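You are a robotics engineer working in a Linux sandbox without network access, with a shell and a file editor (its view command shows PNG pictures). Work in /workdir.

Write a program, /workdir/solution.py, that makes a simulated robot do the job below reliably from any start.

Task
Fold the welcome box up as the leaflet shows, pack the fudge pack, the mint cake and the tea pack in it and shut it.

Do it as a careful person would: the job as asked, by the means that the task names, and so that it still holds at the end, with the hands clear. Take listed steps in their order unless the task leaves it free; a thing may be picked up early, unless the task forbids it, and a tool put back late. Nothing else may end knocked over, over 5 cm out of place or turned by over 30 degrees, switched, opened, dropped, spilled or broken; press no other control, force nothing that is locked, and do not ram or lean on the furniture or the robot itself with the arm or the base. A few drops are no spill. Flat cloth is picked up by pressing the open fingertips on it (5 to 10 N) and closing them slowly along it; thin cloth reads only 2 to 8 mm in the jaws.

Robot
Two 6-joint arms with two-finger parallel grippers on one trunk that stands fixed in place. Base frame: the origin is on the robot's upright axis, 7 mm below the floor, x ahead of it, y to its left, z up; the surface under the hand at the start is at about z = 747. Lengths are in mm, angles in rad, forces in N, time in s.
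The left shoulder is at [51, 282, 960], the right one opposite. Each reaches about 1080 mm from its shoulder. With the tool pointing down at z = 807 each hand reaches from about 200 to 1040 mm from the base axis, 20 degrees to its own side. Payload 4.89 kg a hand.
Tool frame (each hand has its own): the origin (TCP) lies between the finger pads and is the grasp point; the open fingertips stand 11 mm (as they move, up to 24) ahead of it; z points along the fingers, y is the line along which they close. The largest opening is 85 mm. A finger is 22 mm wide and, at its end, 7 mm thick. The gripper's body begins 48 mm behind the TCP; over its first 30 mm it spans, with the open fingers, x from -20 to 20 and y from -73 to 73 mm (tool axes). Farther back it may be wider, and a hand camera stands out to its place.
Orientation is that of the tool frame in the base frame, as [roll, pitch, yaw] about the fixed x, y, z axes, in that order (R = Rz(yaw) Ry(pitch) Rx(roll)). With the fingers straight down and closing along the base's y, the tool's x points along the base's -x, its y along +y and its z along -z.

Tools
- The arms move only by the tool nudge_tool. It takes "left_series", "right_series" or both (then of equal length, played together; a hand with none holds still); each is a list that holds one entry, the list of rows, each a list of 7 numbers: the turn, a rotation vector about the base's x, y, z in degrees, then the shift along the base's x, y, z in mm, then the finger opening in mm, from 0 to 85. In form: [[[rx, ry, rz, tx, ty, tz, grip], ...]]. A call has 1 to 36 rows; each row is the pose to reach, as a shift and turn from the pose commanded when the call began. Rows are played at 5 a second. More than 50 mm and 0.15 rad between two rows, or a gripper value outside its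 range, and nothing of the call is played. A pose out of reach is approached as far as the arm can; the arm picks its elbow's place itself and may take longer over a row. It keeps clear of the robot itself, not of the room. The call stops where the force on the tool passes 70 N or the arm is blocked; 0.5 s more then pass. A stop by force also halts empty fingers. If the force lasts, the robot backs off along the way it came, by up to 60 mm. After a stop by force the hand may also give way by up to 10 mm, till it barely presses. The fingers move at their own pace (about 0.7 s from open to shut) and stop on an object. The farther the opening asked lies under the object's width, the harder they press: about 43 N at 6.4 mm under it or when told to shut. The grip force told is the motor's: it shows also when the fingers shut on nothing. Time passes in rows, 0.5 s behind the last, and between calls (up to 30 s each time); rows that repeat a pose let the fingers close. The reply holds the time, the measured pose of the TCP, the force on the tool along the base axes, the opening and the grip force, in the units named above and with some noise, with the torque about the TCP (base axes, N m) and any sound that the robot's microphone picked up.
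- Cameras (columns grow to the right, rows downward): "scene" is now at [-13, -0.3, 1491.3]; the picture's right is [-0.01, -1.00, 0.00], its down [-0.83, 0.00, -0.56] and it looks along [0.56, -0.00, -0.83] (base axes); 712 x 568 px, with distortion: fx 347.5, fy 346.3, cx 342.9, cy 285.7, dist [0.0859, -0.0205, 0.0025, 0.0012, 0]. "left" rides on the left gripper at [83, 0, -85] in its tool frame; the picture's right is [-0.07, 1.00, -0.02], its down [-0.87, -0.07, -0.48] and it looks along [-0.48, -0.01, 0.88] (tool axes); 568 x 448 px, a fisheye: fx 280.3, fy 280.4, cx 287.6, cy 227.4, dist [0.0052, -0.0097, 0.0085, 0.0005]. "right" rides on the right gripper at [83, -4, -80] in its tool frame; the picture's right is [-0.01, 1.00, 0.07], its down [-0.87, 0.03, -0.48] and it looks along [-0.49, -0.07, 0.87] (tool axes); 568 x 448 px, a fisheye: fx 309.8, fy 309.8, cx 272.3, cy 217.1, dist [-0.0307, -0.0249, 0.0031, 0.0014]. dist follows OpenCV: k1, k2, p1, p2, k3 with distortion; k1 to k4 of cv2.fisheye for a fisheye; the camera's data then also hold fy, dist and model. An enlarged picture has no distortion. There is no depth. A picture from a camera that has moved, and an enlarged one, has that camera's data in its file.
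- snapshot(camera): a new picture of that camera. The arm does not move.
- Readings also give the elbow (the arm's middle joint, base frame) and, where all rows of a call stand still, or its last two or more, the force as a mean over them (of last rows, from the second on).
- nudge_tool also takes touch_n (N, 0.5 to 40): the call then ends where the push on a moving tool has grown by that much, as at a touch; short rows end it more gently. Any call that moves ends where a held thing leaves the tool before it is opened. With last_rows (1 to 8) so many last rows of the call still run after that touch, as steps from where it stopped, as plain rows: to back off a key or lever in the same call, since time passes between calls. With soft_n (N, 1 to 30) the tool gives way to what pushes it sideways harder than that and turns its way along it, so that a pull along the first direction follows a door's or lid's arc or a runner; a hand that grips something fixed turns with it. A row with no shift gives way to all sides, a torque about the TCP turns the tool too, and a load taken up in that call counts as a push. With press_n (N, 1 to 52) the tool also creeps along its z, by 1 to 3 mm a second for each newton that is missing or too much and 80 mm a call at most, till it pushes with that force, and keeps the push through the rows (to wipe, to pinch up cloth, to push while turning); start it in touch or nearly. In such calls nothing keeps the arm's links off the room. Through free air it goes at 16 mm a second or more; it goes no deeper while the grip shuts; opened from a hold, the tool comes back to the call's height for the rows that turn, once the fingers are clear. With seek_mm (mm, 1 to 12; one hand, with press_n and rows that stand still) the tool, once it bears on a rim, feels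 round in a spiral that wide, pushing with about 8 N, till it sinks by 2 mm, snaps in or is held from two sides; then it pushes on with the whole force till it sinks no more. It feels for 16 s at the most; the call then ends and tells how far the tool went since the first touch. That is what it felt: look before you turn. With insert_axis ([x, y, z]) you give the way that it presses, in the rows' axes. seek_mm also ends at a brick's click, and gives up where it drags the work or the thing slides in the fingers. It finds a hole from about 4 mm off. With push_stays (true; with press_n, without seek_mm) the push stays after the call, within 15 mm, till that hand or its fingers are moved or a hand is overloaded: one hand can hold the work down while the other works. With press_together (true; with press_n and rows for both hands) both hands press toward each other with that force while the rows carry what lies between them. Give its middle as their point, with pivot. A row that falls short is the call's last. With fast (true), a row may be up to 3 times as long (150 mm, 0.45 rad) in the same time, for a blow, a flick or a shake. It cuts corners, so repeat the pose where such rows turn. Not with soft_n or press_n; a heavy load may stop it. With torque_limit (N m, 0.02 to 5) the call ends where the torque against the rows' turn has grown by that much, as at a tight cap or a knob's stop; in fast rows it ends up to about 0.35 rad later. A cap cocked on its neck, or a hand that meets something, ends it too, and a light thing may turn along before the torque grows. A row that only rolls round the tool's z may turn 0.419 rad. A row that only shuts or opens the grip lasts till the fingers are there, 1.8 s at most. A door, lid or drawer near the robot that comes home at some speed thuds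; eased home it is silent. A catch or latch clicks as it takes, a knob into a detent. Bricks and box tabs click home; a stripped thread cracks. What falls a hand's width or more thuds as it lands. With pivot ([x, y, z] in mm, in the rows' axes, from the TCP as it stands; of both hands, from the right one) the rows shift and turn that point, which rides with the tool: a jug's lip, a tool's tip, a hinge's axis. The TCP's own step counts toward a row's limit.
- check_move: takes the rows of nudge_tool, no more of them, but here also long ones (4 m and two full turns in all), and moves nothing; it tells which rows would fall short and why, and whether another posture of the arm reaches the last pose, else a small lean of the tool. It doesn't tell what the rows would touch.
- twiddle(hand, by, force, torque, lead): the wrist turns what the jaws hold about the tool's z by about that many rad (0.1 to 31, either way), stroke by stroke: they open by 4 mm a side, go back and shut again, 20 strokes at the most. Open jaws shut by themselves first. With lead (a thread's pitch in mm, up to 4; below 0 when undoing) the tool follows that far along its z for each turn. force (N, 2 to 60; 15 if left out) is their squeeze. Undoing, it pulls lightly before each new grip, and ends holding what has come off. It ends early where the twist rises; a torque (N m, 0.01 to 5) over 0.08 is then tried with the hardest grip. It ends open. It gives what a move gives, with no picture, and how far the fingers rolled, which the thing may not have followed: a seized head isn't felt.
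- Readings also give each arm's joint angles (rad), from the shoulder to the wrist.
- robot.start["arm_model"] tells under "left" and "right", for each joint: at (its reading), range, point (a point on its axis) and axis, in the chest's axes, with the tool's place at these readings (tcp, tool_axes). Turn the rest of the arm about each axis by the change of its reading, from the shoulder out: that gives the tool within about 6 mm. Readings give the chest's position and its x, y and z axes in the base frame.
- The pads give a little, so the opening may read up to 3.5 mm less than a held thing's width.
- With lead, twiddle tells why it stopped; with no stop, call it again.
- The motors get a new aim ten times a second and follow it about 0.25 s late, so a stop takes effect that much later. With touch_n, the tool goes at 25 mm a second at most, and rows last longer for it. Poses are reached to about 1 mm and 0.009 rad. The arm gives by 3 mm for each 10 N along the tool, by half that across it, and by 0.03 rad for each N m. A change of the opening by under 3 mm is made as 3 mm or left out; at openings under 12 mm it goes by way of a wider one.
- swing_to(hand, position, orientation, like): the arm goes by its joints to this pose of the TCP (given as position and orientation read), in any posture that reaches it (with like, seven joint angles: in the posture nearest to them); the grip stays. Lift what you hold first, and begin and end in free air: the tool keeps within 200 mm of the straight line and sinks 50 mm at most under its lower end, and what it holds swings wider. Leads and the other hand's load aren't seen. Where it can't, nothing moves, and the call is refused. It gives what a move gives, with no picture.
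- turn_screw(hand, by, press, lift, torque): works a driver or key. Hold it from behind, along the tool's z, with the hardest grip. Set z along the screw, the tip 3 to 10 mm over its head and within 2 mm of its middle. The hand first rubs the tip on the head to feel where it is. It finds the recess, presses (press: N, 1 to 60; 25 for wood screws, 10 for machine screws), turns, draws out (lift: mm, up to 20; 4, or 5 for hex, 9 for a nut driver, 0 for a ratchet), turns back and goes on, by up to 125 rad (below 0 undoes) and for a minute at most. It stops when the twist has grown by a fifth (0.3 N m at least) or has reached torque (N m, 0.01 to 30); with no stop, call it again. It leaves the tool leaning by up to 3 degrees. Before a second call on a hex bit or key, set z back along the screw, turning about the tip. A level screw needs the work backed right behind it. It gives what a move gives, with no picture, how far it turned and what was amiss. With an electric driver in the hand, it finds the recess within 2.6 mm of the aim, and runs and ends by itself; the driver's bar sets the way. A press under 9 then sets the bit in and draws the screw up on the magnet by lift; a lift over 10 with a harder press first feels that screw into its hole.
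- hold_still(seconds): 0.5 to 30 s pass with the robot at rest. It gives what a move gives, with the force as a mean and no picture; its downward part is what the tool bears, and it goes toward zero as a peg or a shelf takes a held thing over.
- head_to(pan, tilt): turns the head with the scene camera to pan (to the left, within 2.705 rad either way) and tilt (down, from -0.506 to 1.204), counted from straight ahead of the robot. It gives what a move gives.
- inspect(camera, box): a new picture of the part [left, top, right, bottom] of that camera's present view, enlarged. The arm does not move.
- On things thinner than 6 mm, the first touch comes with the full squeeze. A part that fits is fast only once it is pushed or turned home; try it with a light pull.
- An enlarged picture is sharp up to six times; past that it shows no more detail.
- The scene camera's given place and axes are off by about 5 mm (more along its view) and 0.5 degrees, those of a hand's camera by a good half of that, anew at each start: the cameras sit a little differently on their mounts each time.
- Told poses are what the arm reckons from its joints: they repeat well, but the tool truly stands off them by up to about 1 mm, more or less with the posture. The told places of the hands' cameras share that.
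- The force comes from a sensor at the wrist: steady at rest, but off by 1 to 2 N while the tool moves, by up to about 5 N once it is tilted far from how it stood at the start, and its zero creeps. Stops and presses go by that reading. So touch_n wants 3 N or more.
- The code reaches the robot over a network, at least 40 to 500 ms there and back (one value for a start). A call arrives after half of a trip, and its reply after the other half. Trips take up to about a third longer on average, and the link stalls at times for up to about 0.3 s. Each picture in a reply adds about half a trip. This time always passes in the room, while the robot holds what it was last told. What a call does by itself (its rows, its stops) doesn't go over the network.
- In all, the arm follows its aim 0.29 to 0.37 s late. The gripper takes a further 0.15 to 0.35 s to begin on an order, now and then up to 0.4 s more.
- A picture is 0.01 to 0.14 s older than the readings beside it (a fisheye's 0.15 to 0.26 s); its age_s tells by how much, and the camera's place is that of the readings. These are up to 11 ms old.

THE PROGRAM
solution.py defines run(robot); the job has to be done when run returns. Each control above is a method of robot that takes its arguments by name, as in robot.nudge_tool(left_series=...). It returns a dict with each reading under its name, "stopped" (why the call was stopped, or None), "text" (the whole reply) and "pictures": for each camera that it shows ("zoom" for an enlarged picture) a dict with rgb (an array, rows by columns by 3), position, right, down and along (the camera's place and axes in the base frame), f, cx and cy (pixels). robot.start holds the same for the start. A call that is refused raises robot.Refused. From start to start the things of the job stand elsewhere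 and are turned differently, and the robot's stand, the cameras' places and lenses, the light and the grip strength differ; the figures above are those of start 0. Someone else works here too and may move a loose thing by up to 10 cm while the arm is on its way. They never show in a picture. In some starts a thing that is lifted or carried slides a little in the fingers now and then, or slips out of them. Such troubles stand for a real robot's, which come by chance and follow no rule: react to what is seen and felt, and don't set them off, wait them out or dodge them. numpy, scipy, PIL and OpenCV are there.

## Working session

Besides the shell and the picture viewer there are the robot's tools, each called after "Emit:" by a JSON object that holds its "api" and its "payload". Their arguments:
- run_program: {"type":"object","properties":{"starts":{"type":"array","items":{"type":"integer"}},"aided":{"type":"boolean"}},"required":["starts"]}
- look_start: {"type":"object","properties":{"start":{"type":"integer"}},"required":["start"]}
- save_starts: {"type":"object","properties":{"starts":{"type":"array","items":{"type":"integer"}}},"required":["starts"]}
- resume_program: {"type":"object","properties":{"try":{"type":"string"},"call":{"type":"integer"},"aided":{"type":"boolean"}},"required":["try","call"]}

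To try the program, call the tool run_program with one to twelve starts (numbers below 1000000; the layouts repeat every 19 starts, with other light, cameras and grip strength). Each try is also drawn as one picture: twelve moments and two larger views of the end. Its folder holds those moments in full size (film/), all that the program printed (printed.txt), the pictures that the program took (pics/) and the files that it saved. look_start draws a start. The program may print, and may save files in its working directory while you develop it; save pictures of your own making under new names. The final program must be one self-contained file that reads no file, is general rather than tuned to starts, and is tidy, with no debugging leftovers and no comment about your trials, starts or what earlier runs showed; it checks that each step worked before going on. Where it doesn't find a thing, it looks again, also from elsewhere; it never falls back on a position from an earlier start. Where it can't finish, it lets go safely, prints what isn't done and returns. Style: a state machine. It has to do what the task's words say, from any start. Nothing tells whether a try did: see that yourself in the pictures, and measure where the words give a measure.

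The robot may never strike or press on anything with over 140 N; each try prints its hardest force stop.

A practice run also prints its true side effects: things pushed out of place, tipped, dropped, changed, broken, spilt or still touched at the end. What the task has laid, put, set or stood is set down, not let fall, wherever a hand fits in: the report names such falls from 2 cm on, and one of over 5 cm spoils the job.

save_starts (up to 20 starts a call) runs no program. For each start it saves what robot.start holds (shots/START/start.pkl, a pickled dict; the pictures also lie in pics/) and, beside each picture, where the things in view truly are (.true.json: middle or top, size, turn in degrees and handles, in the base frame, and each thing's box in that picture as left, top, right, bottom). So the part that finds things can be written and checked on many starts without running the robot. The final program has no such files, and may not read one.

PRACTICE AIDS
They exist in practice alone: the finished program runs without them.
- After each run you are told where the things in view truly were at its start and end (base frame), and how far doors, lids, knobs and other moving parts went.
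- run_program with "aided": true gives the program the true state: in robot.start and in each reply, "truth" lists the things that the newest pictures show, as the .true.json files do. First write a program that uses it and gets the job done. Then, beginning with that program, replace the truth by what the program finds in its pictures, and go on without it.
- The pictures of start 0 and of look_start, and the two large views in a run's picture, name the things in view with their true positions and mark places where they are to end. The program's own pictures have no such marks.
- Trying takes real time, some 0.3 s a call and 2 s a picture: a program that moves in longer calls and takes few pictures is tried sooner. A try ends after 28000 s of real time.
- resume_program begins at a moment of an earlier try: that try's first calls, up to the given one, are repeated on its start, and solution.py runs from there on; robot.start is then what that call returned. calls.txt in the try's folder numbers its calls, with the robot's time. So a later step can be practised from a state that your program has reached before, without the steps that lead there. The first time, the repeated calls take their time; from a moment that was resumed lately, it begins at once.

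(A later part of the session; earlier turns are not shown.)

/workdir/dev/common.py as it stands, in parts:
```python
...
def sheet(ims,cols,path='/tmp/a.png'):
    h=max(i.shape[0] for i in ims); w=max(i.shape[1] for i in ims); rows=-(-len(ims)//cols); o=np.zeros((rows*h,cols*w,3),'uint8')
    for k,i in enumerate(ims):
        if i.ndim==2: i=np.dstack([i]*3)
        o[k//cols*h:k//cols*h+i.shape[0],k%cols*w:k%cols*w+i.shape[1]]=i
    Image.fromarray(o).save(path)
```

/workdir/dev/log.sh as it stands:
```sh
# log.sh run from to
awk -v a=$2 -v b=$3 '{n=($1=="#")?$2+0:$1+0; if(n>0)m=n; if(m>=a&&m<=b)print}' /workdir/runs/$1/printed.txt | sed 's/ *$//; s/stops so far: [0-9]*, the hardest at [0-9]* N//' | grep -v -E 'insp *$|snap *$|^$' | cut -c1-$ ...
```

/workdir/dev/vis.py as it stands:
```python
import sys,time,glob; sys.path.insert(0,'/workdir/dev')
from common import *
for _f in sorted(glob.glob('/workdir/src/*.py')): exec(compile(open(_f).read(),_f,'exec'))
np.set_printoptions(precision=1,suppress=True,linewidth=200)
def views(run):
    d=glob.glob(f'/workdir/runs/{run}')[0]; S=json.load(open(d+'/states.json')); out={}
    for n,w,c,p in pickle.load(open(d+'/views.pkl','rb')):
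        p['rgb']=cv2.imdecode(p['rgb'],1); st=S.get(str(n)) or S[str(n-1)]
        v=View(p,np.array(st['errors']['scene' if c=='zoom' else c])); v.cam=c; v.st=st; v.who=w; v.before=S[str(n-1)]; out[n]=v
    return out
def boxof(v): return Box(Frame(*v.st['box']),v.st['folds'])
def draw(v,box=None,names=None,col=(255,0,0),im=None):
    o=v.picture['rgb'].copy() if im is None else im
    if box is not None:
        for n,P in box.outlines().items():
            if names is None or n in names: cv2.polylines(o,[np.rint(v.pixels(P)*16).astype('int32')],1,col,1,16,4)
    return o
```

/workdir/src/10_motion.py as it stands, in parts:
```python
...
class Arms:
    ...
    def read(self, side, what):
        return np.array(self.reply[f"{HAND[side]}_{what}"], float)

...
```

```bash
cd /workdir; for s in 1 3 5 6; do echo "== $s"; n=$(grep -m1 '^# [0-9]* crease_flap' runs/061_start$s/printed.txt | cut -d' ' -f2); sh dev/log.sh 061_start$s $n $((n+44)) 190 | grep -v -E 'approach|bear_down|hold$'; done
```

```text
== 1
# 343 fill_box 0.9s err(0.1,0.8,0.1) -0.2 a0.78
#    f [-98. -23.] [-41.  52.] [-63.9   1.   13.6]
#    m [ 35. -21.] [85. 58.] [61.1  2.6 12.6]
#    t [-28. -23.] [24. 37.] [-1.9  0.8 15.6]
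# 343 crease_flap 0.3s err(0.4,0.9,0.1) -0.1 a0.80 flap50/-1
# 343 shut_lid 0.2s err(-0.0,0.6,0.1) -0.4 a0.82 flap50/-1
344 786s both l(-136,64,148.0) F(-0,-1,-0) r(137,63,145.1) F(-1,-1,1)
345 788s both l(-137,64,147.2) F(0,-1,0) g2.9/17 r(137,64,145.2) F(-1,-0,-0) g3.1/18 lid=-0
346 792s both l(-87,20,147.6) F(-2,-1,-0) g3.1/17 r(87,19,145.0) F(1,-0,-1) g3.1/17 Lwing=96 Rwing=96
348 798s both l(-87,-29,80.3) F(-1,-2,1) g3.1/17 r(88,-29,79.0) F(2,-1,3) g3.1/18 lid=51
350 809s fold_wings r(15,48,72.0) F(-0,1,3) B=91 Rwing=88
351 812s fold_wings l(-165,-80,110.2) F(-0,-2,-0) Lwing=88
352 814s tuck_flap r(15,47,71.4) F(-0,2,6) g72.3/3 lid=54
353 816s tuck_flap l(-150,-95,175.4) F(-0,-1,-0)
354 820s tuck_flap l(15,-85,105.9) F(-1,-2,2) flap=4 lid=75 m@537,-65,752,-175,t0 t@535,-1,755,1,t0
355 822s tuck_flap l(15,-62,89.1) F(0,-2,1) flap=2 lid=80
356 825s tuck_flap l(15,-65,74.6) F(-0,-1,1) r(15,43,65.4) F(-0,0,2) lid=86
357 827s tuck_flap l(-160,-110,120.1) F(-0,-0,-0) lid=70
358 830s tuck_flap r(15,40,58.3) F(-1,2,6) lid=88
360 840s tuck_flap r(15,45,69.8) F(-0,-1,1) lid=76
361 845s withdraw l(-402,-108,299.6) F(-1,-1,-1) r(398,-115,297.5) F(-1,-0,0)
362 848s travel r(0,-49,92.8) F(-1,-0,0)
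363 851s press_lid r(-0,-48,67.3) F(-1,0,2) flap=-0 lid=88
365 859s press_lid r(-0,-48,94.4) F(-1,-0,-0) lid=76
366 863s withdraw l(-402,-108,299.5) F(-1,-0,-1) r(398,-115,299.5) F(-0,-0,0)
# 367 shut_lid 0.3s err(-0.5,0.2,0.1) -0.7 a0.96 flap60/-0
368 867s travel r(-1,-48,95.2) F(-1,-0,0)
369 870s press_lid r(-0,-48,67.6) F(-1,0,1) lid=88
371 878s press_lid r(-0,-48,94.5) F(-1,-0,-0) lid=76
372 882s withdraw l(-405,-107,299.5) F(-0,-1,-0) r(395,-117,299.6) F(-1,-1,0)
# 373 shut_lid 0.3s err(-0.3,-0.2,0.1) -0.5 a0.98 lid93/76 flap98/-0
374 886s travel r(-0,-48,94.9) F(-1,-1,0)
375 889s press_lid r(-0,-49,67.5) F(-1,0,2) lid=88
377 898s press_lid r(-0,-48,95.3) F(-1,-0,-1) lid=76
378 901s withdraw l(-404,-108,299.5) F(0,-1,-0) r(396,-115,299.3) F(-1,-1,-1)
# 379 shut_lid 0.3s err(-0.3,0.8,0.1) -0.2 a0.95 flap60/-1
380 906s travel r(0,-49,94.8) F(-1,-0,1)
381 908s press_lid r(0,-48,67.2) F(1,-2,10) lid=88
383 916s press_lid r(0,-49,94.8) F(-1,0,0) lid=77
384 920s withdraw l(-404,-109,299.5) F(-0,-0,-0) r(396,-113,299.4) F(-1,-0,0)
# 385 shut_lid 0.3s err(-0.3,-0.2,0.1) -0.4 a0.95 lid92/77 flap98/-1
Trouble with shutting the lid: it still is not right
386 923s withdraw l(-404,-109,299.5) F(-0,-0,-0) r(396,-115,299.7) F(-1,-0,0)
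Not done: shutting the lid
== 3
# 286 fill_box 0.3s err(-0.3,0.2,-0.1) 0.0 a0.93 flap3/-1
#    f [-98. -24.] [-43.  55.] [-65.4  -0.4  14.4]
#    m [ 40. -22.] [86. 52.] [64.   4.8 10.4]
#    t [-22. -25.] [29. 36.] [ 2.7  0.  15.4]
# 286 crease_flap 0.3s err(-0.8,0.2,-0.1) -0.2 a0.94 flap4/-1
292 610s travel r(10,67,209.2) F(1,-1,-0)
293 612s crease_flap r(11,66,209.4) F(1,-1,-0) g3.3/18 flap=1
294 615s crease_flap r(10,46,192.0) F(0,-2,5) g2.9/18 flap=84 lid=0
296 625s crease_flap r(11,51,203.1) F(-0,-1,5) g3.3/19 flap=49
297 627s crease_flap r(10,11,239.3) F(-0,-1,2)
298 629s crease_flap l(-169,-20,260.1) F(1,0,0) r(170,-20,260.6) F(1,-2,-0)
299 632s withdraw l(-382,-77,299.9) F(1,-0,-0) r(417,-122,300.0) F(-0,-0,0)
# 300 crease_flap 0.3s err(-0.8,0.3,-0.1) -0.6 a0.96 flap53/48
# 300 shut_lid 0.2s err(-0.9,0.9,-0.1) -0.6 a0.95
301 636s both l(-137,64,147.8) F(1,-0,1) r(137,64,148.3) F(2,-1,-0)
302 638s both l(-137,64,147.1) F(1,0,1) g2.9/18 r(136,64,147.0) F(1,-1,-1) g2.9/17
303 642s both l(-87,19,147.5) F(-1,-1,0) g3.3/18 r(87,20,147.4) F(2,-1,0) g3.3/18 Lwing=95 Rwing=96
305 646s both l(-87,-29,81.1) F(1,-3,3) g3.3/18 r(88,-29,80.5) F(1,-1,4) g2.9/18
307 657s fold_wings r(15,48,73.9) F(4,-2,1) B=91 Rwing=88 lid=51
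Trouble with shutting the lid: a pose is out of reach
309 664s withdraw l(-382,-77,301.0) F(1,-1,-2) g3.3/18 r(416,-126,299.9) F(-0,0,-0) B=89 Lwing=-13 Rwing=55 f@394,372,850,-123,t46 lid=4 m@463,352,780,-123,t46 t@430,358,816,57,t46 w@407,373
# LOOK FAILED
# 312 shut_lid 0.9s err(-356.4,-91.1,83.9) 65.4 a0.06 lid-2/5
313 670s both l(-142,59,261.0) F(-0,-1,1) r(178,-38,260.0) F(-1,-1,-0) Lwing=5 f@359,394,752,-111,t0 lid=14 m@458,357,748,-112,t0 t@411,371,753,68,t0 w@389,381,739,68,t0 right hand out of re
Trouble with shutting the lid: a pose is out of reach
Trouble with taking the hands away: a pose is out of reach
# LOOK FAILED
# 317 shut_lid 0.9s err(-19.7,1.0,-0.1) -1.0 a0.31 lid5/14
Trouble with shutting the lid: a pose is out of reach
Trouble with taking the hands away: a pose is out of reach
# LOOK FAILED
# 322 shut_lid 0.9s err(0.0,0.0,-0.1) 0.0 a0.59
Trouble with shutting the lid: a pose is out of reach
Trouble with taking the hands away: a pose is out of reach
# LOOK FAILED
# 327 shut_lid 1.0s err(0.0,0.0,-0.1) 0.0 a0.59
Trouble with shutting the lid: it still is not right
Trouble with taking the hands away: a pose is out of reach
Not done: shutting the lid
== 5
# 314 fill_box 0.3s err(2.0,1.5,0.6) 0.1 a0.91 flap3/-1
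#    f [-99. -23.] [-46.  51.] [-67.5   1.8  14.1]
#    m [ 38. -21.] [83. 50.] [62.3  3.  12.1]
#    t [-27. -23.] [23. 35.] [-0.9  1.1 16.1]
# 314 crease_flap 0.2s err(2.1,1.3,0.6) 0.2 a0.91 flap3/-1
320 751s travel r(10,67,209.6) F(0,0,-0)
321 754s crease_flap r(10,67,208.8) F(0,0,-0) g3.3/17 flap=1
322 758s crease_flap r(10,46,192.1) F(1,3,-1) g2.7/17 flap=83 lid=1
324 768s crease_flap r(11,51,203.0) F(3,3,0) g3.3/17 flap=49
325 770s crease_flap r(10,11,239.8) F(0,2,-2) lid=-1
326 773s crease_flap l(-170,-20,260.4) F(-0,0,-0) r(170,-20,260.6) F(0,1,0)
327 776s withdraw l(-426,-167,299.7) F(0,-0,0) r(367,-67,300.1) F(0,0,-0)
# 328 crease_flap 0.4s err(1.7,0.9,0.6) -0.1 a0.88 flap56/48
# 328 shut_lid 0.2s err(1.6,1.4,0.6) -0.0 a0.90
329 781s both l(-137,64,147.6) F(-1,0,1) r(137,64,147.9) F(2,1,1)
330 783s both l(-137,64,147.5) F(-1,0,1) g2.7/17 r(136,64,147.1) F(1,1,0) g2.7/18
331 787s both l(-88,19,147.7) F(-2,-0,-1) g3.3/17 r(87,20,147.3) F(3,1,-0) g2.7/17 Lwing=97 Rwing=95 m@526,-104,745,-4,t0 t@534,-40,749,-7,t0
333 793s both l(-87,-29,80.3) F(-5,2,-6) g3.3/17 r(87,-29,81.9) F(-1,6,1) g3.3/17
Trouble with shutting the lid: a pose is out of reach
336 802s let_go l(-87,-29,80.3) F(-5,2,-6) Lwing=82 Rwing=82
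Trouble with taking the hands away: a pose is out of reach
# 338 shut_lid 0.3s err(1.4,0.8,0.6) 0.7 a0.83 lid26/-1
339 810s travel r(-0,-45,93.3) F(-0,-1,-0) Lwing=56 Rwing=55 lid=19
340 812s press_lid r(-0,-43,77.1) F(1,-2,4) flap=65
342 820s press_lid r(-0,-45,93.0) F(1,1,-1) flap=48
343 825s withdraw l(-424,-172,301.2) F(-0,0,-0) r(368,-61,298.2) F(-0,-0,-1)
# 346 shut_lid 0.9s err(1.4,1.4,0.6) 0.8 a0.97
347 831s travel r(0,-45,93.0) F(-0,1,-0)
348 833s press_lid r(-0,-43,76.8) F(2,-2,4) Rinner=92 Rrim=87 flap=65 lid=21 w@535,-44,735,-8,t0
349 840s press_lid hold f@545,24,747,-8,t0
350 842s press_lid r(-0,-45,92.7) F(0,0,-1) flap=48
351 846s withdraw l(-423,-172,300.3) F(-0,0,-0) r(368,-60,297.2) F(0,1,-0)
# 352 shut_lid 0.3s err(0.7,1.4,0.6) -0.2 a0.98 lid19/21
353 850s travel r(-0,-45,93.2) F(-0,0,-0)
354 852s press_lid r(-0,-44,76.2) F(2,-2,4) flap=65
356 860s press_lid r(-0,-45,93.0) F(-0,0,-1) flap=47
357 864s withdraw l(-424,-173,300.4) F(0,0,-0) r(369,-61,297.3) F(-0,0,-1)
# 358 shut_lid 0.3s err(1.5,1.2,0.6) -0.1 a0.97 lid19/21
Trouble with shutting the lid: it still is not right
== 6
# 280 fill_box 0.3s err(0.8,-0.1,0.8) -0.2 a0.90 flap3/-1 Rinner92/95
#    f [-110.  -17.] [-38.  74.] [-64.7  -0.2  15.3]
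#    m [ 38. -15.] [82. 52.] [62.1 -0.4 12.3]
#    t [-23. -18.] [24. 33.] [ 1.1 -1.1 16.3]
# 280 crease_flap 0.3s err(0.9,-0.2,0.8) -0.2 a0.84 flap52/-1 Rinner92/95
# 280 shut_lid 0.2s err(1.0,-0.1,0.8) -0.0 a0.85 flap52/-1 Rinner92/95
281 618s both l(-137,64,147.7) F(-1,-0,2) r(137,63,147.3) F(1,-0,-1)
282 620s both l(-137,65,147.5) F(-1,-1,1) g2.9/38 r(137,64,146.6) F(0,-0,-1) g2.9/39 Rwing=-0 lid=0
283 624s both l(-88,19,147.4) F(-1,-0,2) g2.9/38 r(87,19,146.6) F(1,1,-1) g2.9/38 Lwing=96 Rwing=96 w@657,22,735,-19,t0
285 629s both l(-87,-29,80.4) F(2,0,2) g2.9/39 r(87,-29,80.3) F(-1,4,2) g2.9/38 f@680,82,748,161,t0
287 640s fold_wings r(15,48,73.7) F(1,-4,-2) B=91 Rwing=88 lid=51
288 642s fold_wings l(-165,-81,109.9) F(2,0,1) Lwing=88
289 644s tuck_flap r(15,47,72.7) F(1,-3,3) g71.3/2 lid=54
290 645s tuck_flap l(-149,-95,175.3) F(1,-1,1)
291 649s tuck_flap l(15,-86,105.6) F(-0,-1,3) flap=4 lid=75 m@640,-40,745,164,t0 t@658,18,749,162,t0 w@658,19,735,-18,t0
292 651s tuck_flap l(15,-62,89.8) F(0,-1,3) flap=2 lid=80
293 654s tuck_flap l(16,-65,74.3) F(1,-1,2) r(15,43,67.0) F(0,-4,-1) lid=86
294 656s tuck_flap l(-160,-111,120.1) F(-0,-1,1) lid=68
295 658s tuck_flap r(15,40,59.7) F(-1,-0,3) lid=86
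297 668s tuck_flap r(15,45,71.8) F(2,-3,-2) lid=74
298 672s withdraw l(-280,-347,300.0) F(-0,-0,1) r(476,-87,299.0) F(-1,-0,-1)
299 676s travel r(-1,-49,95.1) F(-1,-0,1) lid=76
300 678s press_lid r(-0,-48,67.0) F(3,-1,9) flap=0 lid=88
302 686s press_lid r(-0,-48,94.4) F(0,1,-1) lid=76
303 689s withdraw l(-280,-346,299.8) F(-0,-1,1) r(476,-87,298.2) F(-1,1,-1)
# 304 shut_lid 0.4s err(0.9,-0.4,0.8) -0.1 a0.92 lid79/76 flap60/0 Rinner92/95
305 693s travel r(0,-48,94.3) F(0,-0,-1)
306 696s press_lid r(-1,-48,67.3) F(-1,1,1) lid=88
308 704s press_lid r(-0,-48,94.9) F(-1,0,-1) lid=76
309 707s withdraw l(-283,-348,299.8) F(-0,-1,1) r(474,-90,299.1) F(0,0,-1)
# 310 shut_lid 0.3s err(0.6,-0.7,0.8) -0.2 a0.92 flap60/-0 Rinner92/95
311 712s travel r(0,-48,94.1) F(-0,1,-1)
312 714s press_lid r(-0,-48,66.9) F(2,-2,6) lid=88
314 722s press_lid r(-0,-48,94.5) F(-0,1,-1) lid=76
315 726s withdraw l(-284,-347,299.8) F(-0,-1,1) r(474,-90,299.6) F(-0,0,-2)
# 316 shut_lid 0.3s err(0.7,-0.5,0.8) -0.3 a0.93 lid77/76 Rinner92/95
317 730s travel r(-0,-48,94.9) F(-1,1,-1)
318 732s press_lid r(0,-48,66.9) F(1,-1,6) lid=88
320 740s press_lid r(1,-48,94.9) F(-0,-0,-1) lid=76
321 744s withdraw l(-284,-347,299.8) F(-0,-1,1) r(473,-91,299.5) F(-1,1,-1)
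# 322 shut_lid 0.3s err(0.7,-0.7,0.8) -0.2 a0.92 lid77/76 Rinner92/95
Trouble with shutting the lid: it still is not right
323 745s withdraw l(-284,-348,299.9) F(-0,-1,1) r(474,-90,299.7) F(-1,0,-1)
Not done: shutting the lid
```

```bash
cd /workdir && grep -E '^308 ' runs/061_start3/printed.txt; grep -E '^(335|337) ' runs/061_start5/printed.txt; grep -E '^ *(308|335)\b' runs/061_start3/calls.txt runs/061_start5/calls.txt | cut -c1-400;  sh dev/log.sh 061_start10 19 48 330; grep -h -E '^# site' runs/061_*/printed.txt; for s in 1 2 3 5 6; do echo $s; grep -E -B1 'Trouble with [^st]' runs/061_start$s/printed.txt | cut -c1-250; done
```

```text
308 659s fold_wings l(-90,-32,81.1) F(0,-2,1) Lwing=88 left hand out of reach, approached as far as the arm can: row 5 (row 5: the arm would meet the robot's body; short by 36.0 mm and 0.0 rad)
335 799s fold_wings r(90,-42,86.1) F(1,3,-2) Rwing=88 right hand out of reach, approached as far as the arm can: row 5 (row 5: the arm would meet the robot's body; short by 26.0 mm and 0.0 rad)
337 805s withdraw l(-271,-60,169.4) F(-4,1,-5) r(246,-52,157.4) F(0,2,-2) Lwing=80 Rwing=80 right hand out of reach, approached as far as the arm can: row 9 (row 9: the arm would meet the robot's body; short by 21.0 mm and 0.122 rad)
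runs/061_start3/calls.txt:308 659.2 s nudge_tool
runs/061_start5/calls.txt:308 724.3 s snapshot
runs/061_start5/calls.txt:335 798.8 s nudge_tool
# 19 find_blank err(-1.0,0.3,0.4) -0.2
# [-1.3 -0.8  3.2 -0.  -0.3  0.1] [-0.6  1.3 11.  -0.2  0.1  0.1] [ 1.1  1.1  2.5 -0.2  0.  -0. ]
# site 1 [445.  -40.  736.1] 6.0 [540.   20.  736.1] 6.0
22 0s can_reach chec  left hand would fall short: row 3 (row 3: the arm would meet the robot's body; short by 5.0 mm and 0.0 rad; no clear posture reaches the last pose from here; it does with
23 0s can_reach chec  left hand would fall short: row 2, 3 (row 2: the arm would meet the robot's body; short by 7.0 mm and 0.017 rad; no clear posture reaches the last pose from here; it does
24 0s can_reach chec  left hand would fall short: row 2, 3 (row 2: the arm would meet the robot's body; short by 5.0 mm and 0.0 rad; no clear posture reaches the last pose from here; it does w
25 0s can_reach chec  left hand would fall short: row 3 (row 3: the arm would meet the robot's body; short by 19.0 mm and 0.0 rad; no clear posture reaches the last pose from here; it does wit
26 0s can_reach chec  every row is in reach
27 48s look_closely l(-229,178,94.9) F(1,0,0)
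Trouble with moving the packs out of the way: the mint cake is not where it was seen
29 54s withdraw l(-123,217,300.0) F(-0,-1,-1) r(83,-557,299.6) F(0,-0,0)
31 0s can_reach chec  left hand would fall short: row 3 (row 3: the arm would meet the robot's body; short by 8.0 mm and 0.0 rad; no clear posture reaches the last pose from here; it does with
32 0s can_reach chec  left hand would fall short: row 2, 3 (row 2: the arm would meet the robot's body; short by 6.0 mm and 0.017 rad; no clear posture reaches the last pose from here; it does
33 0s can_reach chec  left hand would fall short: row 2, 3 (row 2: the arm would meet the robot's body; short by 4.0 mm and 0.0 rad; no clear posture reaches the last pose from here; it does w
34 0s can_reach chec  left hand would fall short: row 3 (row 3: the arm would meet the robot's body; short by 21.0 mm and 0.0 rad; no clear posture reaches the last pose from here; it does wit
35 0s can_reach chec  every row is in reach
36 59s look_closely l(-229,178,94.7) F(0,0,0)
Trouble with moving the packs out of the way: the mint cake is not where it was seen
38 64s withdraw l(-123,217,300.1) F(0,0,-1) r(83,-557,299.9) F(0,-0,-0)
40 0s can_reach chec  left hand would fall short: row 3 (row 3: the arm would meet the robot's body; short by 5.0 mm and 0.0 rad; no clear posture reaches the last pose from here; it does with
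41 0s can_reach chec  left hand would fall short: row 2, 3 (row 2: the arm would meet the robot's body; short by 6.0 mm and 0.017 rad; no clear posture reaches the last pose from here; it does
42 0s can_reach chec  left hand would fall short: row 2, 3 (row 2: the arm would meet the robot's body; short by 4.0 mm and 0.0 rad; no clear posture reaches the last pose from here; it does w
43 0s can_reach chec  left hand would fall short: row 3 (row 3: the arm would meet the robot's body; short by 21.0 mm and 0.0 rad; no clear posture reaches the last pose from here; it does wit
44 0s can_reach chec  every row is in reach
45 69s look_closely l(-229,178,94.8) F(0,0,0)
Trouble with moving the packs out of the way: the mint cake is not where it was seen
47 74s withdraw l(-122,216,299.8) F(0,0,-0) r(83,-557,299.8) F(0,0,-0)
# site 1 [410.  -80.  739.4] 0.0 [530.    0.  739.4] 0.0
# site 1 [445.  -40.  736.1] 6.0 [540.   20.  736.1] 6.0
# site 1 [455. -40. 739.] 3.0 [535.  20. 739.] 3.0
# site 1 [520.   20.  737.6] 3.0 [535.   20.  737.6] 3.0
# site 1 [465.  -80.  732.9] -6.0 [540.  -40.  732.9] -6.0
# site 1 [650.   20.  732.7] -18.0 [650.   20.  732.7] -18.0
1
318 739s take r(327,29,12.2) F(-1,-0,-0) 
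Trouble with packing the fudge pack, the mint cake and the tea pack: the jaws found no tea pack
2
3
5
233 586s carry r(250,-11,41.3) F(1,1,-1) f@505,-314,744,-10,t0 stopped in row 8 (right hand): the held thing left the tool; the commanded pose is now the measured one
Trouble with packing the fudge pack, the mint cake and the tea pack: stopped in row 8 (right hand): the held thing left the tool; the commanded pose is now the measured one
6
```

```bash
cd /workdir && cat dev/kin.py dev/reach.py; grep -rhoE "out of reach, approached[^;]*;[^;]*;?[^;]{0,120}" runs/0[0-5]*/printed.txt | sort | uniq | cut -c1-260 | head -8
```

```text
import sys; sys.path.insert(0,'/workdir/dev')
from common import *
from scipy.spatial.transform import Rotation as R
st,_=load(0); M=st['arm_model']; CH=np.array(st['chest position'])
def rot(a,t):
    K=np.array([[0,-a[2],a[1]],[a[2],0,-a[0]],[-a[1],a[0],0]]); return np.eye(3)+np.sin(t)*K+(1-np.cos(t))*K@K
def fk(h,q):
    m=M[h]; Rm=np.eye(3); t=CH.copy(); pts=[]; ax=[]
    for i in range(7):
        p=np.array(m['point'][i]); a=np.array(m['axis'][i],float); pts.append(Rm@p+t); ax.append(Rm@a)
        r=rot(a,q[i]-m['at'][i]); t=Rm@(p-r@p)+t; Rm=Rm@r
    return Rm@np.array(m['tcp'])+t,Rm@np.array(m['tool_axes']).T,np.array(pts),np.array(ax)
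J=[0,1,3,4,5,6]
def ik(h,q,p,A):
    q=q.copy()
    for _ in range(30):
        t,B,pts,ax=fk(h,q); e=np.r_[(p-t)/300,R.from_matrix(A@B.T).as_rotvec()]
        if np.abs(e).max()<1e-3: break
        Jm=np.vstack([np.cross(ax[J],t-pts[J]).T/300,ax[J].T]); d=np.linalg.solve(Jm.T@Jm+1e-3*np.eye(6),Jm.T@e); q[J]+=d*min(1,.3/np.abs(d).max()); q[3]=max(q[3],.035)
    return q,np.abs(e).max()*300
Q0={h:np.array(st[h+'_joint angles']) for h in('left','right')}
if __name__=='__main__':
    np.set_printoptions(precision=1,suppress=True)
    for h in Q0: print(*fk(h,Q0[h]),sep='\n')
import sys; sys.path.insert(0,'/workdir/dev')
from kin import *
exec(open('/workdir/src/10_motion.py').read()); exec(open('/workdir/src/50_folding.py').read())
class Fake(Arms):
    def __init__(s,z): s.aim={k:rest_pose(k,z) for k in HAND}; s.log=[]
    def measured(s,side): return s.aim[side]
    def wait(s,t): pass
    def read(s,*a): return 0
    def move_both(s,paths,speed=220,**o):
        for r in s._rows(paths,400): s.aim.update(r); s.log+=list(r.items())
        if 'touch_n' in o:
            for k in paths: s.aim[k]=s.aim[k]+vec(0,0,14,0,0,0,0)
        return 'touch_n' in o
ST={'front':lambda f:(f.pry_front_wall(),f.stand_front_wall(),f.withdraw()),
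'prylid':lambda f:(f.pry_lid(),f.lift_back_wall()),
'back':lambda f:(f.stand_back_wall()),
'ears':lambda f:(f.fold_ears(RIGHT),f.withdraw(),f.fold_ears(LEFT),f.withdraw()),
'square':lambda f:(f.square_front_wall(),f.square_back_wall()),
'side':lambda f:[(f.pry_side_wall(s),f.lift_side_wall(s),f.crease_rim(s),f.roll_side_wall(s),f.seat_rim(s),f.withdraw()) for s in HAND],
'flap':lambda f:f.crease_flap(),
'lid':lambda f:(f.fold_wings(),f.tuck_flap())}
def test(name,x,y,hd,z=740):
    a=Fake(z); b=Frame(x,y,z,hd); ST[name](Folding(a,b)); q=dict(Q0); worst=0; elb=9; near=999; back=-999; j6=0; low=999; w1=[9,-9]
    for side,p in a.log:
        h=HAND[side]; q[h],e=ik(h,q[h],tcp_of(p),tool_axes(p)); worst=max(worst,e); elb=min(elb,q[h][3]); j6=max(j6,abs(q[h][6])); w1=[min(w1[0],q[h][4]),max(w1[1],q[h][4])]
        t,A,pts,ax=fk(h,q[h]); w=np.array([pts[4],pts[5],t-A[:,2]*242]); near=min(near,w[:,0].min()); L=b.from_base(w); low=min(low,L[:,2].min())
        L2=b.from_base([p[:3],t+A@[83,0,-85],t+A@[-60,0,-146],t+A@[0,60,-64],t+A@[0,-60,-64]])
        back=max(back,(L[:,1]-.7*L[:,2]+73).max(),(L2[:,1]-.7*L2[:,2]+20).max())
    return '%3.0f e%.1f n%3.0f b%3.0f l%3.0f j%.1f'%(worst,elb,near,back,low,j6)
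if __name__=='__main__':
    for n in sys.argv[1:] or ST:
        for x in (480,560,600,640,680): print('%7s'%n,x,' | '.join(test(n,x,0,h) for h in(-15,0,15)))
out of reach, approached as far as the arm can: row 1 (row 1: the arm would meet the robot's body; short by 38.0 mm and 0.0 rad)
out of reach, approached as far as the arm can: row 16 (row 16: the arm would meet the other arm; short by 45.0 mm and 0.035 rad) stops so far: 1, the hardest at 85 N
out of reach, approached as far as the arm can: row 2 (row 2: the arm would meet the other arm; short by 30.0 mm and 0.0 rad) right hand out of reach, approached as far as the arm can: row 2 (row 2: the arm would meet the other arm; short by 18.0 mm and 0.0 ra
```

```bash
cd /workdir && sh dev/log.sh 061_start1 305 314; sh dev/log.sh 061_start10 64 76 260 | grep -v can_reach; grep -E 'carry' runs/061_start10/printed.txt | cut -c1-300; for s in 1 2 3 5 6; do echo $s; grep -E '[wfmt]@' runs/061_start$s/printed.txt | grep -v -E 'slide|carry|set_down|push_pack|both|tuck|press_lid' | cut -c1-150; done; cat > /tmp/v.py <<'E'
exec(open('/workdir/dev/vis.py').read())
V=views('061_start10')
ims=[draw(V[21]),draw(V[28])]
sheet(ims,2)
E
python3 /tmp/v.py
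```

```text
# 307 fill_box 0.8s err(-0.5,0.2,0.1) -0.5 a0.77
#    f [-97. -23.] [-38.  59.] [-61.5   0.7  13.6]
#    m [ 34. -21.] [84. 57.] [60.5  1.6 12.6]
309 0s can_reach chec  every row is in reach
310 723s look_closely r(323,84,95.8) F(-0,-0,0)
312 726s take r(327,28,39.7) F(-1,-0,1) t@481,-346,752,3,t0
313 728s take r(327,28,11.6) F(-1,-1,1)
314 730s take r(327,28,12.0) F(-1,-1,-0)
Trouble with moving the packs out of the way: the mint cake is not where it was seen
65 94s withdraw l(-123,216,299.5) F(0,-0,-1) r(83,-557,299.4) F(1,1,0)
72 99s look_closely l(-229,178,94.7) F(-0,0,0)
Trouble with moving the packs out of the way: the mint cake is not where it was seen
74 104s withdraw l(-122,217,299.9) F(-0,-0,-1) r(83,-557,299.6) F(0,-0,-0)
86 117s carry l(-211,169,45.2) F(0,-1,-1) g45.3/14 m@317,364,780,71,t4 left hand out of reach, approached as far as the arm can: row 5 (row 5: the arm would meet the robot's body; short by 14.0 mm and 0.087 rad)
1
230 583s bear_down l(-99,0,66.3) F(0,0,0) Linner=95 Lrim=84 w@532,-1,741,0,t0 heard: click, click
312 726s take r(327,28,39.7) F(-1,-0,1) t@481,-346,752,3,t0
2
163 372s pry_side_wall r(213,-1,54.4) F(8,-2,8) Rinner=51 Rrim=10 w@526,12,741,3,t0
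3
163 375s roll_side_wall r(100,-0,12.0) F(0,-1,-0) Rinner=99 Rrim=80 w@519,24,739,3,t0
309 664s withdraw l(-382,-77,301.0) F(1,-1,-2) g3.3/18 r(416,-126,299.9) F(-0,0,-0) B=89 Lwing=-13 Rwing=55 f@394,372,850,-123,t46 lid=4 m@463,352,780
5
154 386s pry_side_wall r(213,-0,54.9) F(7,-1,7) Rinner=50 Rrim=10 w@532,-45,735,-7,t0
6
125 296s square_front_wall r(70,-75,45.5) F(1,-1,-1) F=91 w@654,21,735,-19,t0
```

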